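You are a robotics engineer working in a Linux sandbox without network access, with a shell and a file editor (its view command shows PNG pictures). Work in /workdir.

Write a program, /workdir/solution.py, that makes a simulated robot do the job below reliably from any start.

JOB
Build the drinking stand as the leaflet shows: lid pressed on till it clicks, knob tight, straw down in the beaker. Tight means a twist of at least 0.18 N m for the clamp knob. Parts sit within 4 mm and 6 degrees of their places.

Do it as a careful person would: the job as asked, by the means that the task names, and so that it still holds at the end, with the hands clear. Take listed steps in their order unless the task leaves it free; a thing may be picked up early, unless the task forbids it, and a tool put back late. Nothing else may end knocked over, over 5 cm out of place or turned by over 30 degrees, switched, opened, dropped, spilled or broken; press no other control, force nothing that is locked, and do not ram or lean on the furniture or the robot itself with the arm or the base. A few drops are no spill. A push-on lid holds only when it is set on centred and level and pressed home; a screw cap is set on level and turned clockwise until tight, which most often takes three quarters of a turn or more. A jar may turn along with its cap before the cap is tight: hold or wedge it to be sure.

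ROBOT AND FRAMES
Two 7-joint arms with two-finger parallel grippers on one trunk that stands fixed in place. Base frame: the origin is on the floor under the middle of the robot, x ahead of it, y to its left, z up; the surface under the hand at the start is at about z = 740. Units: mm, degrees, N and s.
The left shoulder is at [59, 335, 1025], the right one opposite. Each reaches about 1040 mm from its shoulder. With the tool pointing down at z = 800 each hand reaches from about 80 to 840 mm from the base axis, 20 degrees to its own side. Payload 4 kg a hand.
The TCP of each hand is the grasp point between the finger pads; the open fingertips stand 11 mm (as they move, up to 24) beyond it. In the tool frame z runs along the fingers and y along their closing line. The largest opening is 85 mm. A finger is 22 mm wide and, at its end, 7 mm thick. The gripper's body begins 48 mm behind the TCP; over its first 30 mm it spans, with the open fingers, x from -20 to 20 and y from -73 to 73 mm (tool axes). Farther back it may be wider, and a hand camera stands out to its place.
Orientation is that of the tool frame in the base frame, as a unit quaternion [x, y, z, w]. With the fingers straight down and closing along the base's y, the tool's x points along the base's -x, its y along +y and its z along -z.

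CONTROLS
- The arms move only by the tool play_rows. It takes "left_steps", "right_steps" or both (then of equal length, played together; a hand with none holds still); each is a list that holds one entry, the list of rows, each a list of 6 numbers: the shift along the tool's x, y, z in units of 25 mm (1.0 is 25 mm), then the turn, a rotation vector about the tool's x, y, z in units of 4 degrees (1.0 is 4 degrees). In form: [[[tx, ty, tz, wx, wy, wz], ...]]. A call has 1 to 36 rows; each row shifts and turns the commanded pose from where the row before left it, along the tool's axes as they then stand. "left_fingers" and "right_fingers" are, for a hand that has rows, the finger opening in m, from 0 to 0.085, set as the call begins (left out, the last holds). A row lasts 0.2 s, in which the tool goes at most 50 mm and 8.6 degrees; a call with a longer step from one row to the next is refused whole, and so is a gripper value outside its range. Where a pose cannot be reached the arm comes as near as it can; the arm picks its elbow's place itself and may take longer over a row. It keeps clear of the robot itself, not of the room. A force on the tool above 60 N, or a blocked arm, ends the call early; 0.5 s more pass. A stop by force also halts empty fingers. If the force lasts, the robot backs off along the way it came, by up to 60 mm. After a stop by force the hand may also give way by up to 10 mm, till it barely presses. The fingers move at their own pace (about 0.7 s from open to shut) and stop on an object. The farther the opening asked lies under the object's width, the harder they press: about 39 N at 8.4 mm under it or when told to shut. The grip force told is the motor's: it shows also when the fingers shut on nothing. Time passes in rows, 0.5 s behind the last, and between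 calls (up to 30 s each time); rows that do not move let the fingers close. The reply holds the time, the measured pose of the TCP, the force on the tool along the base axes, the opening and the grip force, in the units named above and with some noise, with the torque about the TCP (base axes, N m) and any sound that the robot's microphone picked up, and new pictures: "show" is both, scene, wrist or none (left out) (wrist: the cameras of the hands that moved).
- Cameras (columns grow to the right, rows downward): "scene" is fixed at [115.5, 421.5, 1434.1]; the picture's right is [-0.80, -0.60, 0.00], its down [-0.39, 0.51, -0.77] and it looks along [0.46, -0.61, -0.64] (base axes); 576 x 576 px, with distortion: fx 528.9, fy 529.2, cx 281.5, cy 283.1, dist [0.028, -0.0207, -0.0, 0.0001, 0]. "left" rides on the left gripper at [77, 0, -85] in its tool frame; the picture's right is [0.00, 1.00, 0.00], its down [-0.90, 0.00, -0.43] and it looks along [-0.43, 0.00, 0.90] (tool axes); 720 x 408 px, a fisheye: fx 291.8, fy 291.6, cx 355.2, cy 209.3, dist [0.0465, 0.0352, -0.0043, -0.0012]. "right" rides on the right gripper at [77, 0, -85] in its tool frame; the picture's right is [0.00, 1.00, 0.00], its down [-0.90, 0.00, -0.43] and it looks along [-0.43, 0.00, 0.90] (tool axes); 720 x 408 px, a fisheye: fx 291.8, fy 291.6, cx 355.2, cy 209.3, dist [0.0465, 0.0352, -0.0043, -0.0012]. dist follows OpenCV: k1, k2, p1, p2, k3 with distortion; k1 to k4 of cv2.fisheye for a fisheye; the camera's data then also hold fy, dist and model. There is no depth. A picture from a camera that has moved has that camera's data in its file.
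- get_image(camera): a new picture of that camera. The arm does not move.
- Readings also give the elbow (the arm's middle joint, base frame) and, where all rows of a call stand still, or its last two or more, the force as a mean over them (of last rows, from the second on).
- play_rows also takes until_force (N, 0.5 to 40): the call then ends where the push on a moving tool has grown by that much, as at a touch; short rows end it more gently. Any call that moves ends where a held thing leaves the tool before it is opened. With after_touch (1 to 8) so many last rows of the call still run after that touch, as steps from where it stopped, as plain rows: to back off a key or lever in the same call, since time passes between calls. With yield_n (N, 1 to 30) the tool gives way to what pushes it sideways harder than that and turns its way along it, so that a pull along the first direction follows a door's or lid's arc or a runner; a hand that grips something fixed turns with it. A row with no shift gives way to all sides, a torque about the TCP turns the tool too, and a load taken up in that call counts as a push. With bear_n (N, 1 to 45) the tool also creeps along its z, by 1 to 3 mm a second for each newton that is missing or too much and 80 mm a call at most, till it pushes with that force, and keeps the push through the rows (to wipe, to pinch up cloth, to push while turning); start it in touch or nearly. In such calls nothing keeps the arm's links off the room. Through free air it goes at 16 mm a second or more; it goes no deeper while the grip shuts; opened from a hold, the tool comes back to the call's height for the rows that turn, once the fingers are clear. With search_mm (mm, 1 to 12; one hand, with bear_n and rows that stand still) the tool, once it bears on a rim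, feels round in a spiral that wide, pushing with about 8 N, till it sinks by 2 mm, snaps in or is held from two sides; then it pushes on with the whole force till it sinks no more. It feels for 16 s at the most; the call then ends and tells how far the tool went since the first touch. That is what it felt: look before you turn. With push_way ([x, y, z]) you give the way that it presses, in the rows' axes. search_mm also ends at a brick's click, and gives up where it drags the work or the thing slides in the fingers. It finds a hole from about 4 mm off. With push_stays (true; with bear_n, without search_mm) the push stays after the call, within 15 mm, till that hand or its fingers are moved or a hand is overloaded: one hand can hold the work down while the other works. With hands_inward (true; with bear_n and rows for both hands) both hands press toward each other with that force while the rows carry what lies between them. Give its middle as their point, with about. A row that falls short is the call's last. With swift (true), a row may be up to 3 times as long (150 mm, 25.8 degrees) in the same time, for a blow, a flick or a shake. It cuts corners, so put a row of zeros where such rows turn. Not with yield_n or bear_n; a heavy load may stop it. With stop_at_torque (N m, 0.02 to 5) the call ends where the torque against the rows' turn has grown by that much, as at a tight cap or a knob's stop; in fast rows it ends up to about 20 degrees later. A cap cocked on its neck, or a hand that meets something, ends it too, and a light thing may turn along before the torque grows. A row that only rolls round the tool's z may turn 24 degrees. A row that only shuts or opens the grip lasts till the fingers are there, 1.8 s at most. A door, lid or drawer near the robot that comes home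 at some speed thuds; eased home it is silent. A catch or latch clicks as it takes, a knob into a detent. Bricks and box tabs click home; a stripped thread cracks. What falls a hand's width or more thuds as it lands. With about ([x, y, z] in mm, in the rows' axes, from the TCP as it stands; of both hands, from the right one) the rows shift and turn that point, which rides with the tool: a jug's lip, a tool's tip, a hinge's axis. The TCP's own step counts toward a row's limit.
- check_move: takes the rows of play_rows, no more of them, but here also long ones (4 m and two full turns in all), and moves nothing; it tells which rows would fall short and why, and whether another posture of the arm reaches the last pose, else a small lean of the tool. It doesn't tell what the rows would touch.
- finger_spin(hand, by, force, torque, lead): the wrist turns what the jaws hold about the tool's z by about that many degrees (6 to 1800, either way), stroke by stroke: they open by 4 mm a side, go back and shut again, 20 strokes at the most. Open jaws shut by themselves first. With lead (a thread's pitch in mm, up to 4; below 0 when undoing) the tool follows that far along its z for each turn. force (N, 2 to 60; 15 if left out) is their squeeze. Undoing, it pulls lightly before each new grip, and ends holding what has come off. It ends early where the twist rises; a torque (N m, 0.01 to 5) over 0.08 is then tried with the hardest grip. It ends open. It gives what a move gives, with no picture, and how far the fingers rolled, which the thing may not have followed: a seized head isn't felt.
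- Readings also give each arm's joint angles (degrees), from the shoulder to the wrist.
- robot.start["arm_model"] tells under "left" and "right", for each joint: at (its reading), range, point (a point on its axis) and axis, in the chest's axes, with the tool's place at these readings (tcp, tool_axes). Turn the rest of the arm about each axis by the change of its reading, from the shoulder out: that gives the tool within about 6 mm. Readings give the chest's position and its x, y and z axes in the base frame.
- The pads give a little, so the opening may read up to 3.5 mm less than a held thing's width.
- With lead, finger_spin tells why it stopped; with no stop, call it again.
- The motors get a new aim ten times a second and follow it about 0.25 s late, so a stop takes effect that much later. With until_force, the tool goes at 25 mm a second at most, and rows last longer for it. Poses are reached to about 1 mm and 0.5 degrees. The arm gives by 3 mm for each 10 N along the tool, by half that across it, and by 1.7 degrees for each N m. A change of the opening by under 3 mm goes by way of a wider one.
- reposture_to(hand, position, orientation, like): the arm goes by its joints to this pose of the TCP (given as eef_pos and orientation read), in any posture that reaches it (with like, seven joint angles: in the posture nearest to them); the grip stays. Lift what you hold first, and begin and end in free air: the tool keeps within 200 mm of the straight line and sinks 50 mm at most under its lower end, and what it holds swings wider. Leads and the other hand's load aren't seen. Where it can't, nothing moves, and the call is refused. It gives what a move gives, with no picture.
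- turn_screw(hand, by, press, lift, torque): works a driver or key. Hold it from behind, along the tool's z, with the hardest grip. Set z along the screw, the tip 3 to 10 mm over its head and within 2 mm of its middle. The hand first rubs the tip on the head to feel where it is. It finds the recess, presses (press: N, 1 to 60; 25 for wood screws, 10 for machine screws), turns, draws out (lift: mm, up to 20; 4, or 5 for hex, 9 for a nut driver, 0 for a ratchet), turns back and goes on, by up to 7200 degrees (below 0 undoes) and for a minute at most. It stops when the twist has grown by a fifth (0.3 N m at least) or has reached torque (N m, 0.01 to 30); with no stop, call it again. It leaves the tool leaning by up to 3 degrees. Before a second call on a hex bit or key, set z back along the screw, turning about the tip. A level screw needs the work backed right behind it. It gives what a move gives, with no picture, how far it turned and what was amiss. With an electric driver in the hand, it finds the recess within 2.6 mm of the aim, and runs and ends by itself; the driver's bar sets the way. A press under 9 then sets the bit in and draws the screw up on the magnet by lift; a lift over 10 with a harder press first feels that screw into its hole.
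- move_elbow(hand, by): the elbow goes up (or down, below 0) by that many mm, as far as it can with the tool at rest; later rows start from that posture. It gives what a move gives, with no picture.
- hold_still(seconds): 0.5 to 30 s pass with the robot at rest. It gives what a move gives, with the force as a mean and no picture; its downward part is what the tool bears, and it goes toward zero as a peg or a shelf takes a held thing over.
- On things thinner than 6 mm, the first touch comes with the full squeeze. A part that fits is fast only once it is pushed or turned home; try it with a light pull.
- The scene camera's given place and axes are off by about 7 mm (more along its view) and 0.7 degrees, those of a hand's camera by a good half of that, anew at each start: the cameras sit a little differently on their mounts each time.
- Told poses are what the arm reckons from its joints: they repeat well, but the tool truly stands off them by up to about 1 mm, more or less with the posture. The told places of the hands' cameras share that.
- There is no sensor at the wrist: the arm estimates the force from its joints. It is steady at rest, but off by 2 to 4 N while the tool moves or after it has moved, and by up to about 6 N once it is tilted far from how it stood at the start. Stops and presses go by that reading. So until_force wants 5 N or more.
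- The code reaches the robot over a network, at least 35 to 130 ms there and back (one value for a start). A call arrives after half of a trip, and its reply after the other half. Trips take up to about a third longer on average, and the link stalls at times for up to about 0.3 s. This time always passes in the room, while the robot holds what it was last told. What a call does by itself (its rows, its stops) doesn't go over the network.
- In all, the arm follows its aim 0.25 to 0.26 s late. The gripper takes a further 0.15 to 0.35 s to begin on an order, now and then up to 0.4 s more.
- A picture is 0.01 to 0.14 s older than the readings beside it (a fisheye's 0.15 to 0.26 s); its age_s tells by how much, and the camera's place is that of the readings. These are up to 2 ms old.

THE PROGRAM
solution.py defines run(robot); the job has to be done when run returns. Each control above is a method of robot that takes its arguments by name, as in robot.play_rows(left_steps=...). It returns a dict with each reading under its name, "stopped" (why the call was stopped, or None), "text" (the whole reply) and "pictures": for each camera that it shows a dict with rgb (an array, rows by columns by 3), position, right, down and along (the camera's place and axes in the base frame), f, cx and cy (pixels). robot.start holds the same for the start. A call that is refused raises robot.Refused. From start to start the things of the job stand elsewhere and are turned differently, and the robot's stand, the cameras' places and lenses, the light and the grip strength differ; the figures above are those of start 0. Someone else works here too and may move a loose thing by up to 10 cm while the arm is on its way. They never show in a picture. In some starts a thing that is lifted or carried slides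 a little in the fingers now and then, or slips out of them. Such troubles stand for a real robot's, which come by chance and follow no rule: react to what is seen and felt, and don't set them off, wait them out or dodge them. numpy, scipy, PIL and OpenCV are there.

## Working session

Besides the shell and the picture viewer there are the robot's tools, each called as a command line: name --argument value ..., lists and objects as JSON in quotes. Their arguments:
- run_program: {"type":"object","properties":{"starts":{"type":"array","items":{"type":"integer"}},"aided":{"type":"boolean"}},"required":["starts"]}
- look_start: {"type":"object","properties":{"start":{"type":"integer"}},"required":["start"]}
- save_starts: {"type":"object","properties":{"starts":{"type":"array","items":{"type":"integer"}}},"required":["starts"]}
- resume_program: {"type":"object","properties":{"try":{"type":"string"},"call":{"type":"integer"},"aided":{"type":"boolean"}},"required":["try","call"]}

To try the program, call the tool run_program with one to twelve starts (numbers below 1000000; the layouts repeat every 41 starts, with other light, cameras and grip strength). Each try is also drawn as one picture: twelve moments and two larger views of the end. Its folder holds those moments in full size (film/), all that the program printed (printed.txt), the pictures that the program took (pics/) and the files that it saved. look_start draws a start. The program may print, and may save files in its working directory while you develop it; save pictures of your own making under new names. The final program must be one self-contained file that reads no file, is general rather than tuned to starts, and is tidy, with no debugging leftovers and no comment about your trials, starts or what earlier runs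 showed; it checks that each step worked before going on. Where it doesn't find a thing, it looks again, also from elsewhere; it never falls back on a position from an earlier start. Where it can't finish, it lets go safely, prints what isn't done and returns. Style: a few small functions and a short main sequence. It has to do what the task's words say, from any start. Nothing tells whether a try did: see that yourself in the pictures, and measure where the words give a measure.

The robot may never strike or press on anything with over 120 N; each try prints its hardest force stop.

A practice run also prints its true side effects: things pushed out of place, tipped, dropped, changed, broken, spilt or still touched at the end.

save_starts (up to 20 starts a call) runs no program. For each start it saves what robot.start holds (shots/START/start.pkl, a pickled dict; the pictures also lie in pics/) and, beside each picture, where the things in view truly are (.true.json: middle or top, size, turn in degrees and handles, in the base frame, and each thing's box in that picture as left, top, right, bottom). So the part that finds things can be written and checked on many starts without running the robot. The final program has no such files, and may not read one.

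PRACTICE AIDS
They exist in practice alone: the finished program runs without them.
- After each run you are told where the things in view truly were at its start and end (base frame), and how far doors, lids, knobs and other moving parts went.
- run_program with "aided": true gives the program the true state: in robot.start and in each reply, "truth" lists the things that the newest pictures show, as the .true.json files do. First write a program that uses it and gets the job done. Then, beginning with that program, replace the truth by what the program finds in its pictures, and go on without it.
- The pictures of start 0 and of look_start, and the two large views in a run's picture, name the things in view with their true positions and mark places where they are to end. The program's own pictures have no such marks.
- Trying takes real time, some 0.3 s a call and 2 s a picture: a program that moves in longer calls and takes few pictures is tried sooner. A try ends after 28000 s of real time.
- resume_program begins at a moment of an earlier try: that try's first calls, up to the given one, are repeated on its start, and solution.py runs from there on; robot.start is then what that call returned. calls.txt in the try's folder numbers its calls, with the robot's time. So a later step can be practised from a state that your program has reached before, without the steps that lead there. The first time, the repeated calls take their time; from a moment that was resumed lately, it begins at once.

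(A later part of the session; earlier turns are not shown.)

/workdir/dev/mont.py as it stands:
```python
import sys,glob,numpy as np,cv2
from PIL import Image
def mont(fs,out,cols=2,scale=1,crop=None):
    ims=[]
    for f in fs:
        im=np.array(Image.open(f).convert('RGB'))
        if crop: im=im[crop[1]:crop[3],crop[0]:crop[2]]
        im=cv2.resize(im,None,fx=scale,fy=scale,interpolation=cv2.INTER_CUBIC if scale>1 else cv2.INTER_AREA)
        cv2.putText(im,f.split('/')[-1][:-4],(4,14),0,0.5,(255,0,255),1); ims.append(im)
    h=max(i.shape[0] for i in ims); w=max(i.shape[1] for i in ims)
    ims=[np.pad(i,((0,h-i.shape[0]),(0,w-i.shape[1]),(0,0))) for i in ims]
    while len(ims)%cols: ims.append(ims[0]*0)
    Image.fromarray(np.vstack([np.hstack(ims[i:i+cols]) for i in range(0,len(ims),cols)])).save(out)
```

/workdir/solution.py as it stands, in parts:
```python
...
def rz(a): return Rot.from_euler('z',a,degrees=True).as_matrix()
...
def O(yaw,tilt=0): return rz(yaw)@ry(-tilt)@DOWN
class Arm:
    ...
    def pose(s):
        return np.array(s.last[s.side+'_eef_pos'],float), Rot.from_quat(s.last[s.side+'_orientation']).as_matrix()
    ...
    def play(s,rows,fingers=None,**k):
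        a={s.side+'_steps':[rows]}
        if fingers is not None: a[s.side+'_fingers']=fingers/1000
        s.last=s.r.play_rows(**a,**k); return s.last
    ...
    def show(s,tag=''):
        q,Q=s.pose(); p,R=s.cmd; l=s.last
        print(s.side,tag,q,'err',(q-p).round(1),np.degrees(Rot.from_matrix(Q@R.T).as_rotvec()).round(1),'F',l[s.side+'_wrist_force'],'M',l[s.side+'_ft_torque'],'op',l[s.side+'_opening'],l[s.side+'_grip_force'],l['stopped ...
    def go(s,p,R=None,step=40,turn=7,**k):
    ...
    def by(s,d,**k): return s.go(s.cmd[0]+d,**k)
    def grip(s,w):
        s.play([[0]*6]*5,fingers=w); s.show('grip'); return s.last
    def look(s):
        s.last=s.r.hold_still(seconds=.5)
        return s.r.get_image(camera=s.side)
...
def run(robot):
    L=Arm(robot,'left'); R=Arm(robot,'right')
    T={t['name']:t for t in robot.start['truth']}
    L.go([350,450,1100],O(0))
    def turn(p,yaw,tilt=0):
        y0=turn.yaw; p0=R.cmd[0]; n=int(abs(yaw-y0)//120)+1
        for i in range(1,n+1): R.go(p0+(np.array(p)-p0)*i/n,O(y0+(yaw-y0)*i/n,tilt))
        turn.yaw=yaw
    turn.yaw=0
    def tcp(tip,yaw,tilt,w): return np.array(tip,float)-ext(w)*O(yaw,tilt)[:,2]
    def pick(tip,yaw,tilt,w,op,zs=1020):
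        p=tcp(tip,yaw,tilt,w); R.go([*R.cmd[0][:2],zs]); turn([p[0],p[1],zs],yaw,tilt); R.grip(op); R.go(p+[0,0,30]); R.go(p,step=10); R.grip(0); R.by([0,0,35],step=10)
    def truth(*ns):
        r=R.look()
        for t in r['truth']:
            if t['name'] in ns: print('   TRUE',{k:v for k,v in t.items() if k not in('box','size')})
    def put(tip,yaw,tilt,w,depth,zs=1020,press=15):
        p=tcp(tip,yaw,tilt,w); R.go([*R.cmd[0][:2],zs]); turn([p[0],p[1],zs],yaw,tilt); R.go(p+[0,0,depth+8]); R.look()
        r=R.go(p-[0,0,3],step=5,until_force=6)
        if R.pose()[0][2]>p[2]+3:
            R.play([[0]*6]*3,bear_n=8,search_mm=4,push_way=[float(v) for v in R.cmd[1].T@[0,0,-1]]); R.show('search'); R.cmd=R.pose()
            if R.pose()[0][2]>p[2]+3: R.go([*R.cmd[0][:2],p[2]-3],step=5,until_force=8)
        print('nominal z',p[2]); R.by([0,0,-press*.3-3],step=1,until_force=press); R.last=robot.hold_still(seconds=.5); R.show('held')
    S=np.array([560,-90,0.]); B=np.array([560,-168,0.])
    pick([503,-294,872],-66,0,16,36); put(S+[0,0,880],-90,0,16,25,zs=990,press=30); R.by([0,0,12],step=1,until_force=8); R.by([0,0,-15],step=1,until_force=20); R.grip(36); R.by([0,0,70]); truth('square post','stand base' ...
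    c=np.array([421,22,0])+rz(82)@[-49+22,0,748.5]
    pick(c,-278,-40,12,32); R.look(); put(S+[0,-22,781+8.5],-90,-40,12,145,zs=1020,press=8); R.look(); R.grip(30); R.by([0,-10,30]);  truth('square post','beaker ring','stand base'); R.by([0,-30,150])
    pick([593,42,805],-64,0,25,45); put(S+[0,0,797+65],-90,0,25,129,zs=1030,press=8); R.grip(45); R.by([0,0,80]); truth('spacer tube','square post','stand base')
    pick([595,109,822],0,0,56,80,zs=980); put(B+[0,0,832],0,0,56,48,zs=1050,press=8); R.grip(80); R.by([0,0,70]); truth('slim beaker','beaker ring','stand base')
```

```bash
cd /workdir; sed -e 's/the force on the tool changed by as much as was asked; the commanded pose now lies on the row.s line, as far along as the tool got/TOUCH/g' runs/007_start0/printed.txt | sed -n '8,19p;28,42p' | cut -c1-170; python3 -c "
import sys,glob; sys.path.insert(0,'dev')
from mont import *
fs=sorted(glob.glob('runs/007_start0/pics/*.png'))[3:];print(len(fs))
mont(fs[:8],'pics/m1.png',2,1)
"
```

```text
right go [ 502.6 -294.4  932. ] err [-0.4 -0.4  0.3] [-0.2  0.1 -0. ] F [0.7, -0.5, -2.3] M [0.03, 0.23, 0.17] op 16.0 39.0  
right go [ 502.6 -293.7  990.6] err [-0.4  0.3  0.6] [-0.1  0.3 -0. ] F [-0.4, 0.8, -3.8] M [-0.02, 0.08, 0.2] op 16.0 38.7  
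right go [560.3 -90.  989.1] err [ 0.3  0.  -0.9] [ 0.  -0.2 -0.2] F [-0.4, -1.8, -2.4] M [0.27, -0.21, 0.14] op 16.0 38.5  
right go [559.5 -90.  937.3] err [-0.5  0.  -0.4] [ 0.1 -0.1 -0. ] F [-0.2, 0.0, -1.4] M [0.13, 0.05, 0.15] op 16.0 39.1  
right go [560.2 -89.7 904.5] err [0.2 0.3 2.8] [ 0.  0. -0.] F [-1.0, 0.1, 4.3] M [-0.12, 0.03, 0.11] op 16.0 38.4  
nominal z 904.6813673627393
right go [560.4 -89.5 904.4] err [ 0.4  0.5 14.7] [ 0.  -0.3 -0. ] F [-4.1, -2.7, 22.6] M [-0.29, 0.26, 0.15] op 16.0 38.7  
right held [560.4 -89.4 904.4] err [0.  0.1 0. ] [0. 0. 0.] F [-3.9, -2.2, 22.6] M [-0.34, 0.28, 0.13] op 16.0 38.5  
right go [560.3 -89.6 904.4] err [ -0.1  -0.1 -12. ] [0.1 0.1 0. ] F [0.6, -0.5, 3.5] M [0.05, 0.04, 0.16] op 16.0 38.9  
right go [560.4 -89.4 904.4] err [ 0.1  0.2 15. ] [-0.1 -0.1 -0. ] F [-0.4, -1.4, -1.1] M [0.19, 0.0, 0.13] op 16.0 39.1 stopped in row 14 (right hand): TOUCH ["stopped i
right grip [559.9 -90.  903.9] err [-0.5 -0.6 -0.5] [0.  0.2 0. ] F [0.4, -0.9, -1.9] M [0.18, 0.13, 0.14] op 36.0 0.1  
right go [559.9 -90.  973.9] err [-0.5 -0.6 -0.5] [ 0.   0.2 -0.2] F [-0.4, -1.2, -1.6] M [0.17, -0.06, 0.13] op 36.0 0.1  
right grip [418.8  11.7 767.9] err [-0.7  0.7  0.4] [-0.1  0.1 -0. ] F [0.8, -1.1, 0.6] M [0.21, 0.15, 0.26] op 12.1 38.6  
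right go [419.1  11.1 803. ] err [-0.4  0.1  0.5] [0. 0. 0.] F [0.0, -1.1, -1.5] M [0.04, 0.02, 0.31] op 12.1 38.6  
right go [ 418.6   10.7 1020.1] err [-0.9 -0.3  0.1] [0.2 0.  0.1] F [1.2, -0.4, -0.8] M [-0.07, 0.19, 0.26] op 12.1 38.9  
right go [ 489.9  -58.7 1019.9] err [ 0.2 -0.3 -0.1] [-0.   0.2  0.1] F [1.0, -0.1, 0.6] M [-0.1, 0.31, -0.02] op 12.1 38.8  
right go [ 559.8 -127.7 1019.1] err [-0.2  0.2 -0.9] [ 0.5  0.2 -0. ] F [1.2, 1.6, -1.6] M [-0.02, 0.15, 0.28] op 12.1 38.6  
right go [ 559.7 -126.6  961.1] err [-0.3  1.3 -0.4] [0.3 0.1 0. ] F [1.1, 0.9, 0.0] M [0.09, 0.2, 0.17] op 12.1 38.5  
right go [ 559.9 -127.5  812.2] err [-0.1  0.4  6.7] [0.3 0.1 0. ] F [-0.5, 0.1, -1.4] M [0.33, 0.08, 0.24] op 12.1 38.9 stopped in row 32 (right hand): TOUCH ["stopped i
right search [ 557.4 -128.9  811.3] err [-2.5 -1.4 -0.9] [ 1.7 -0.3 -3.5] F [3.1, -9.7, 6.7] M [0.07, 0.03, 0.12] op 12.1 39.0  ['the right tool went since the first touc
nominal z 808.4553104443329
right go [ 557.4 -129.2  811.3] err [ 0.  -0.3  5.4] [ 0.3 -0.1  0.1] F [0.5, 0.3, 0.1] M [-0.1, 0.1, 0.11] op 12.1 38.5 stopped in row 6 (right hand): TOUCH ["stopped in
right held [ 557.4 -129.2  811.3] err [0. 0. 0.] [0. 0. 0.] F [0.8, 0.4, 0.1] M [-0.11, 0.12, 0.1] op 12.1 38.7  
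right grip [ 557.4 -129.1  811.3] err [0.  0.1 0. ] [0. 0. 0.] F [0.8, 1.1, -0.8] M [-0.01, 0.27, 0.21] op 29.5 0.0  
right go [ 557.3 -139.3  841.4] err [-0.1 -0.1  0.1] [-0.2 -0.1 -0.1] F [0.2, 1.6, -2.0] M [0.09, 0.14, 0.27] op 29.5 0.0  
   TRUE {'name': 'square post', 'centre': [560.0, -90.0, 839.0], 'yaw': -92.0, 'tilt': 0, 'foot_top_z': [753.0, 926.0]}
   TRUE {'name': 'beaker ring', 'centre': [558.0, -139.0, 790.0], 'yaw': -92.0, 'tilt': 3, 'foot_top_z': [780.0, 801.0]}
10
```

View /workdir/pics/m1.png

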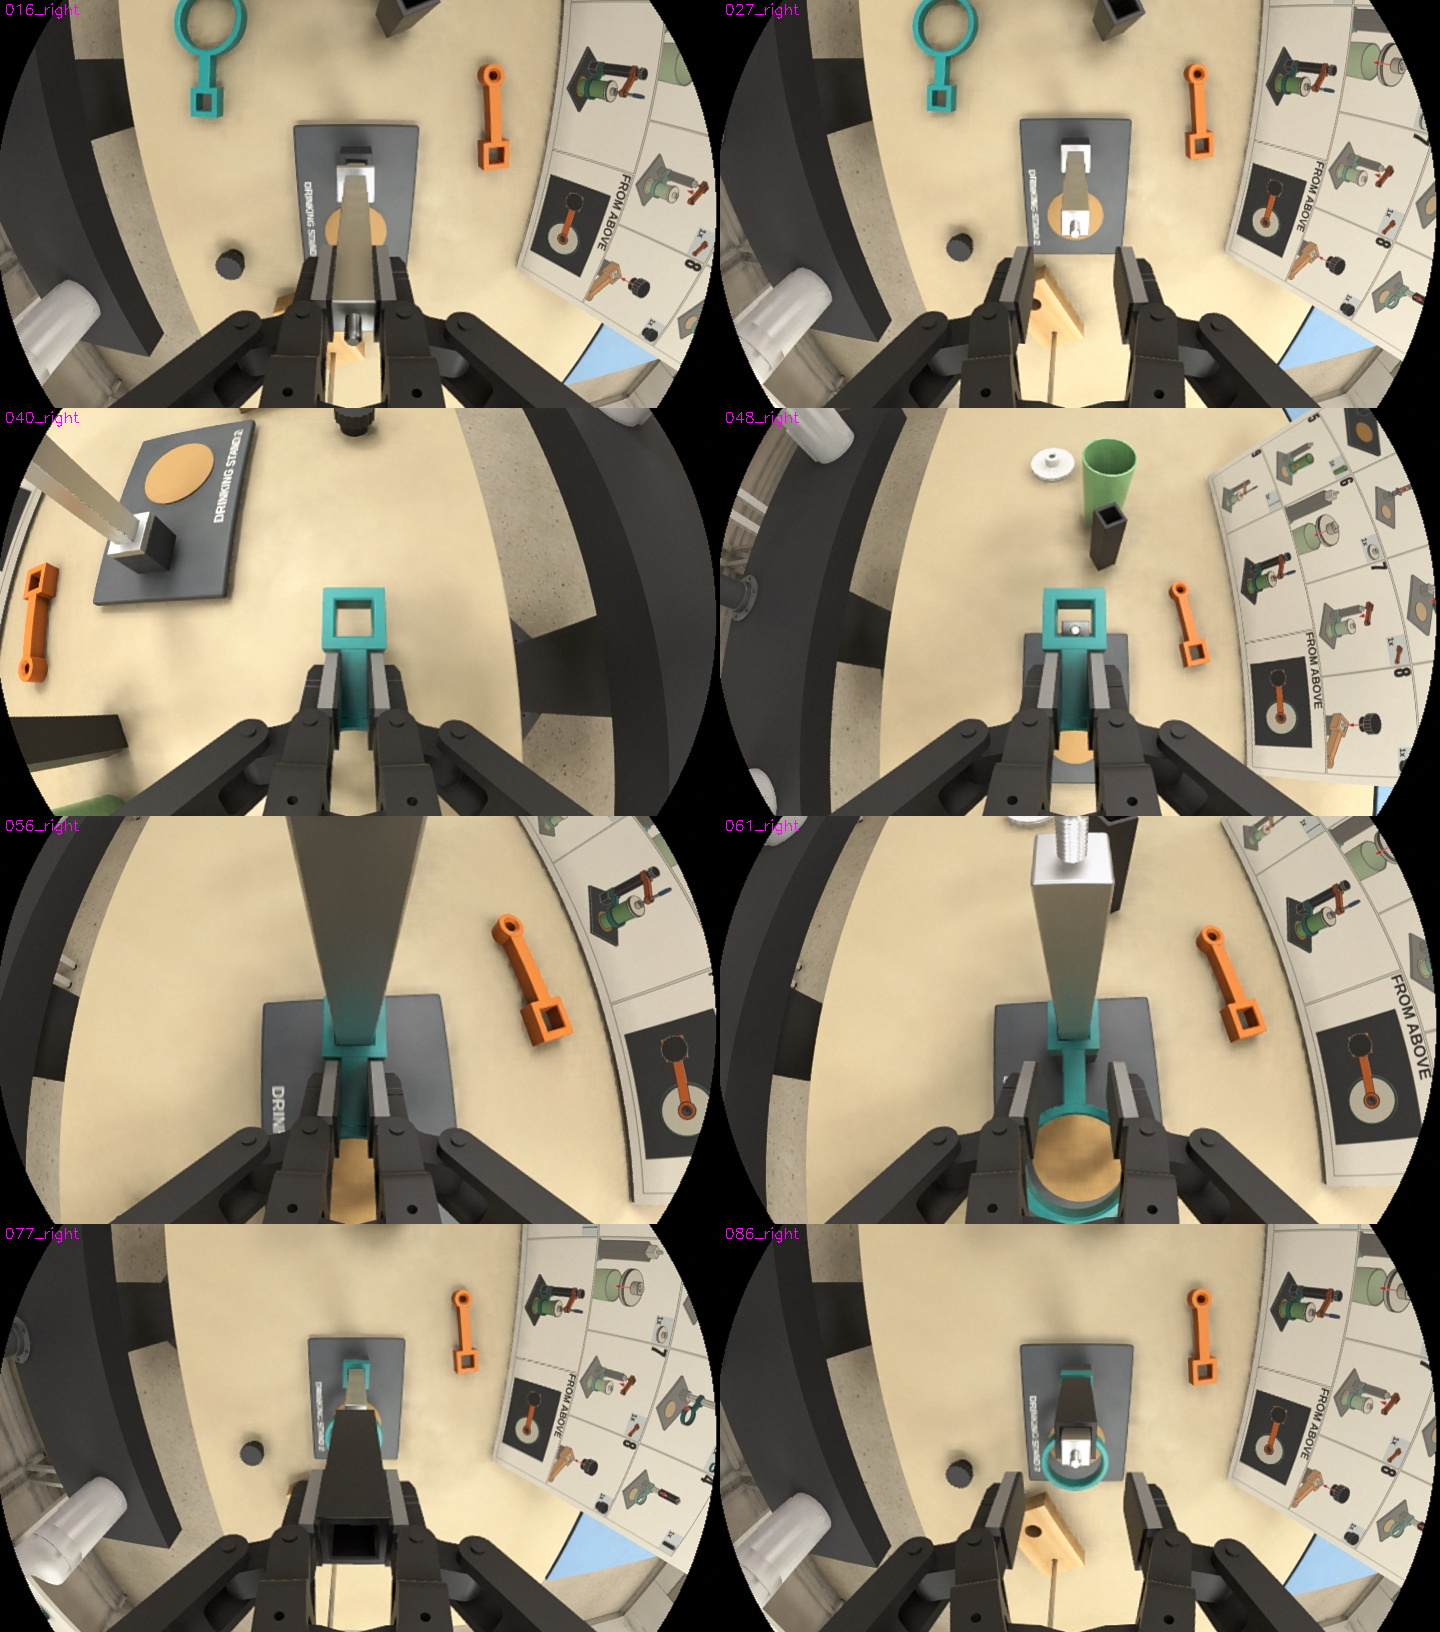

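View /workdir/runs/007_start0/film.png

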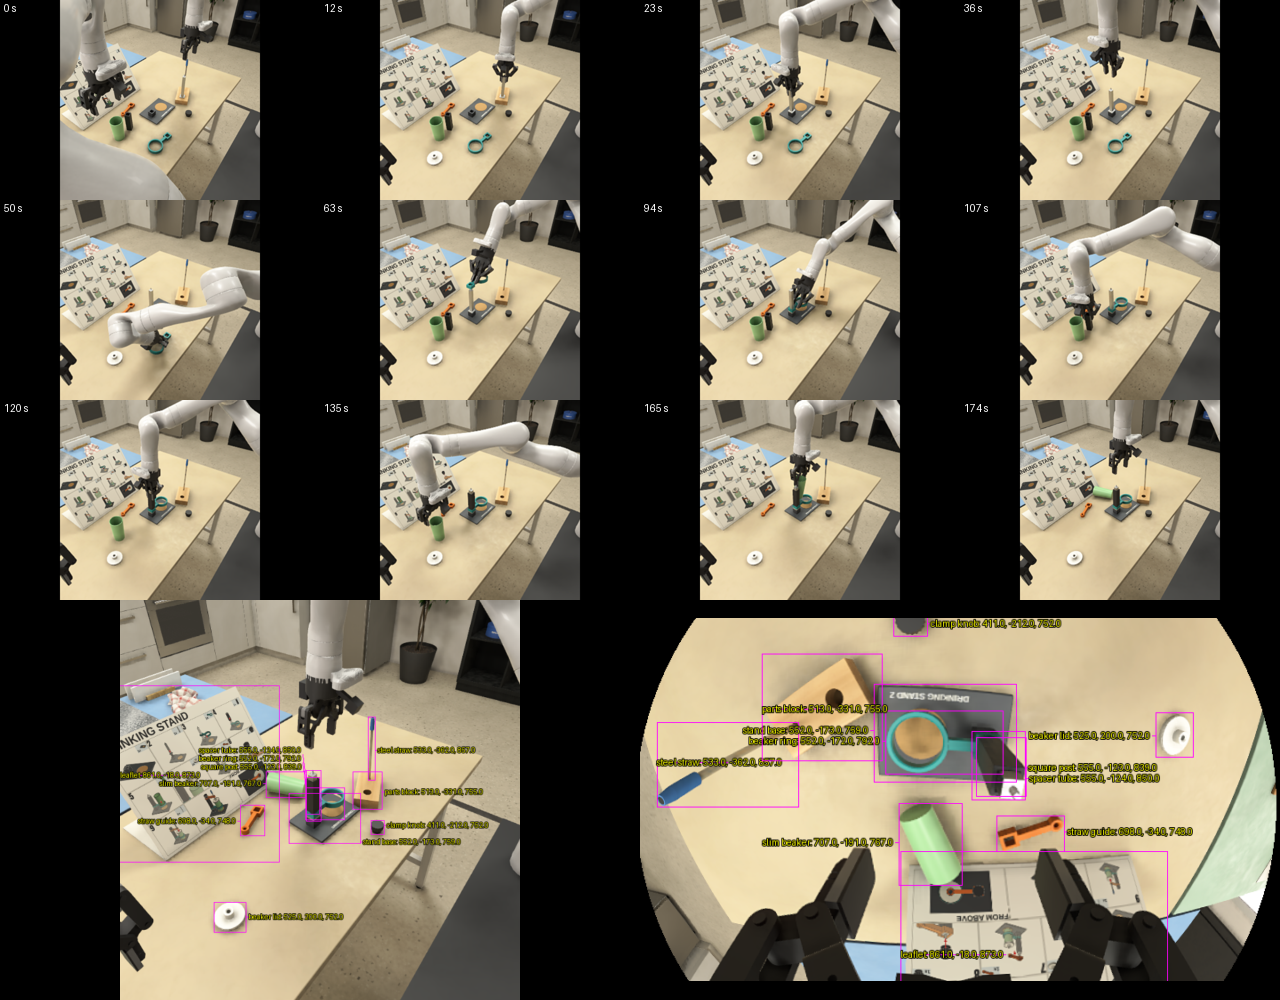

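```bash
cd /workdir; sed -n '66,76p' runs/007_start0/calls.txt; python3 - <<'E'
s=open('solution.py').read()
i=s.index("    pick([503,-294,872]")
s=s[:i]+'''    turn.yaw=-90
    r=robot.check_move(right_steps=[[[0,0,-4,0,0,0],[0,0,0,0,0,-22.5],[-10,0,0,0,0,0],[10,0,0,0,0,0]]]); print(r)
    r=robot.check_move(right_steps=[[[0,0,-1,0,0,0],[0,0,0,0,0,-22.5]]]); print(r)
    pick([595,109,822],0,0,56,80,zs=965); R.go([450,50,930]); R.go([450,-168,930]); put(B+[0,0,832],0,0,56,48,zs=930,press=8); R.grip(80); R.by([0,0,70]); truth('slim beaker','beaker ring','stand base')
    R.go([450,-100,960]); R.go([450,100,930]); pick([525,200,753],0,0,21,42,zs=900); R.go([525,200,900]); R.go([450,0,940]); R.go([450,-168,940])
    p=tcp(B+[0,0,870],0,0,21); R.go(p+[0,0,35]); R.look(); R.go(p-[0,0,12],step=3,until_force=6); truth('slim beaker','beaker lid')
    for f in (10,15,20,25,30,35,40):
        R.play([[0]*6]*8,bear_n=f); R.show(f'bear {f}')
        if 'click' in R.last['text']: break
    print(R.last.keys())
    R.cmd=R.pose(); R.grip(42); R.by([0,0,70]); truth('slim beaker','beaker lid','stand base')
    g=np.array([693,-42,0])+rz(100)@[-37+30,0,742]
    pick(g,-80,0,12,32,zs=960); R.go([*R.cmd[0][:2],920]); R.go([640,-90,965]); put(S+[0,-30,902],-260+0,0,12,26,zs=965,press=8) if False else None
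    put(S+[0,-30,902],-270,0,12,26,zs=965,press=8); R.grip(32); R.by([0,0,60]); truth('straw guide','square post','stand base')
    pick([411,-212,749],0,0,34,55,zs=1000); p=tcp(S+[0,0,925],0,0,34); R.go([411,-212,990]); turn([p[0],p[1],990],-45); R.go(p+[0,0,20]); R.look(); R.go(p-[0,0,5],step=2,until_force=6); truth('clamp knob','stand base')
'''
s=s.replace("    L.go([350,450,1100],O(0))\n","")
open('solution.py','w').write(s)
E
```

```text
66 126.1 s play_rows
67 127.1 s hold_still
68 127.2 s get_image
69 127.9 s play_rows
70 131.2 s play_rows
71 133.3 s play_rows
72 134.7 s play_rows
73 135.9 s play_rows
74 138.2 s play_rows
75 139.6 s play_rows
76 141.0 s play_rows
```

resume_program --try "007_start0" --call 68 --aided true

```text
start 0: the program ran to its end; ended at 275 s after 91 calls; force stops 2, the hardest at 68 N; side effects: ds knob is still touched; picture: runs/008_start0/film.png
truly, at the start (base frame, mm): square post middle [503.0, -294.0, 831.0], turned -66.0 degrees; beaker ring middle [421.0, 22.0, 748.0], turned 82.0 degrees; spacer tube middle [593.0, 42.0, 790.0], turned -64.0 degrees; slim beaker middle [595.0, 109.0, 796.0], turned 5.0 degrees; straw guide middle [693.0, -42.0, 748.0], turned 100.0 degrees; steel straw middle [530.0, -356.0, 857.0], turned -66.0 degrees; beaker lid middle [525.0, 200.0, 752.0], turned 89.0 degrees; clamp knob middle [411.0, -212.0, 752.0], turned -178.0 degrees; parts block middle [515.0, -321.0, 755.0], turned -66.0 degrees; stand base middle [560.0, -140.0, 759.0], turned -90.0 degrees
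truly, at the end (base frame, mm): square post middle [560.0, -91.0, 840.0], turned -89.0 degrees; beaker ring middle [559.0, -140.0, 792.0], turned -91.0 degrees; spacer tube middle [561.0, -91.0, 850.0], turned -91.0 degrees; slim beaker middle [701.0, -44.0, 812.0], turned -77.0 degrees; straw guide middle [696.0, -42.0, 748.0], turned 100.0 degrees; steel straw middle [530.0, -356.0, 857.0], turned -66.0 degrees; beaker lid middle [482.0, 172.0, 752.0], turned 89.0 degrees; clamp knob middle [561.0, -91.0, 934.0], turned 137.0 degrees; stand base middle [560.0, -140.0, 759.0], turned -90.0 degrees; parts block middle [515.0, -321.0, 755.0], turned -66.0 degrees; leaflet middle [861.0, -18.0, 873.0], turned -89.0 degrees; tomato pizza slice middle [470.0, 720.0, 763.0], turned -87.0 degrees
ht go [ 510.6 -150.6 1000.7] err [0.3 0.1 0.7] [ 0.   0.  -0.1] F [1.3, 0.0, -1.4] M [0.19, 0.12, 0.12] op 32.0 0.1  ['stops so far: 2, the hardest at 68 N']
right go [ 461.4 -181.7 1001.4] err [ 0.7 -0.4  1.4] [-0.1 -0.2  0.2] F [2.0, 0.3, -1.8] M [0.0, 0.3, 0.14] op 32.0 0.1  ['stops so far: 2, the hardest at 68 N']
right go [ 411.5 -211.7 1000.9] err [0.5 0.3 0.9] [0.  0.1 0. ] F [1.3, 1.8, -0.7] M [-0.27, 0.1, 0.04] op 32.0 0.1  ['stops so far: 2, the hardest at 68 N']
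right grip [ 411.7 -211.7 1000.9] err [0.7 0.3 0.9] [0.  0.1 0. ] F [0.5, -0.2, -0.5] M [0.12, 0.1, 0.25] op 54.7 0.0  ['stops so far: 2, the hardest at 68 N']
right go [ 410.9 -211.9  803.1] err [-0.1  0.1  0.6] [-0.1  0.3 -0.1] F [0.8, 0.0, 0.5] M [-0.04, 0.09, 0.17] op 54.7 0.0  ['stops so far: 2, the hardest at 68 N']
right go [ 410.4 -212.9  773.8] err [-0.6 -0.9  1.3] [0.  0.1 0. ] F [1.8, -0.5, 0.7] M [0.16, 0.3, 0.34] op 54.7 0.1  ['stops so far: 2, the hardest at 68 N']
right grip [ 411.  -212.   773.3] err [0.  0.  0.8] [0.  0.2 0. ] F [0.4, -0.3, -0.6] M [0.08, 0.05, 0.12] op 34.0 39.0  ['stops so far: 2, the hardest at 68 N']
right go [ 411.6 -212.4  808.5] err [ 0.6 -0.4  1. ] [0.  0.1 0. ] F [0.3, -0.3, -1.6] M [0.21, 0.16, 0.15] op 34.0 39.1  ['stops so far: 2, the hardest at 68 N']
right go [ 410.5 -212.2  991.4] err [-0.5 -0.2  1.4] [0.  0.2 0. ] F [0.6, -0.1, -3.0] M [0.09, 0.06, 0.16] op 34.0 39.0  ['stops so far: 2, the hardest at 68 N']
right go [560.7 -90.  990.3] err [0.7 0.  0.3] [-0.  -0.1 -0.3] F [0.5, 1.4, -0.5] M [-0.05, -0.06, 0.2] op 34.0 38.9  ['stops so far: 2, the hardest at 68 N']
right go [560.5 -90.4 969.2] err [ 0.5 -0.4  0.7] [-0.  -0.1 -0.2] F [0.7, 1.0, -1.0] M [0.0, 0.21, 0.16] op 34.0 38.7  ['stops so far: 2, the hardest at 68 N']
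right go [560.6 -89.9 955.3] err [ 0.6  0.1 11.8] [-0.  -0.1 -0.2] F [1.0, -1.5, 0.8] M [0.23, 0.23, 0.22] op 34.0 38.9 stopped in row 11 (right hand): the force on the tool changed by as much as was asked; the commanded pose now lies on the row's line, as far along as the tool got ['stops so far: 2, the hardest at 68 N', "stopped in row 11 (right hand): the force on the tool changed by as much as was asked; the commanded pose now lies on the row's line, as far along as the tool got"]
   TRUE {'name': 'clamp knob', 'centre': [561.0, -91.0, 934.0], 'yaw': 137.0, 'tilt': 0, 'foot_top_z': [922.0, 947.0]}
   TRUE {'name': 'stand base', 'centre': [560.0, -140.0, 759.0], 'yaw': -90.0, 'tilt': 0, 'foot_top_z': [740.0, 778.0]}
```

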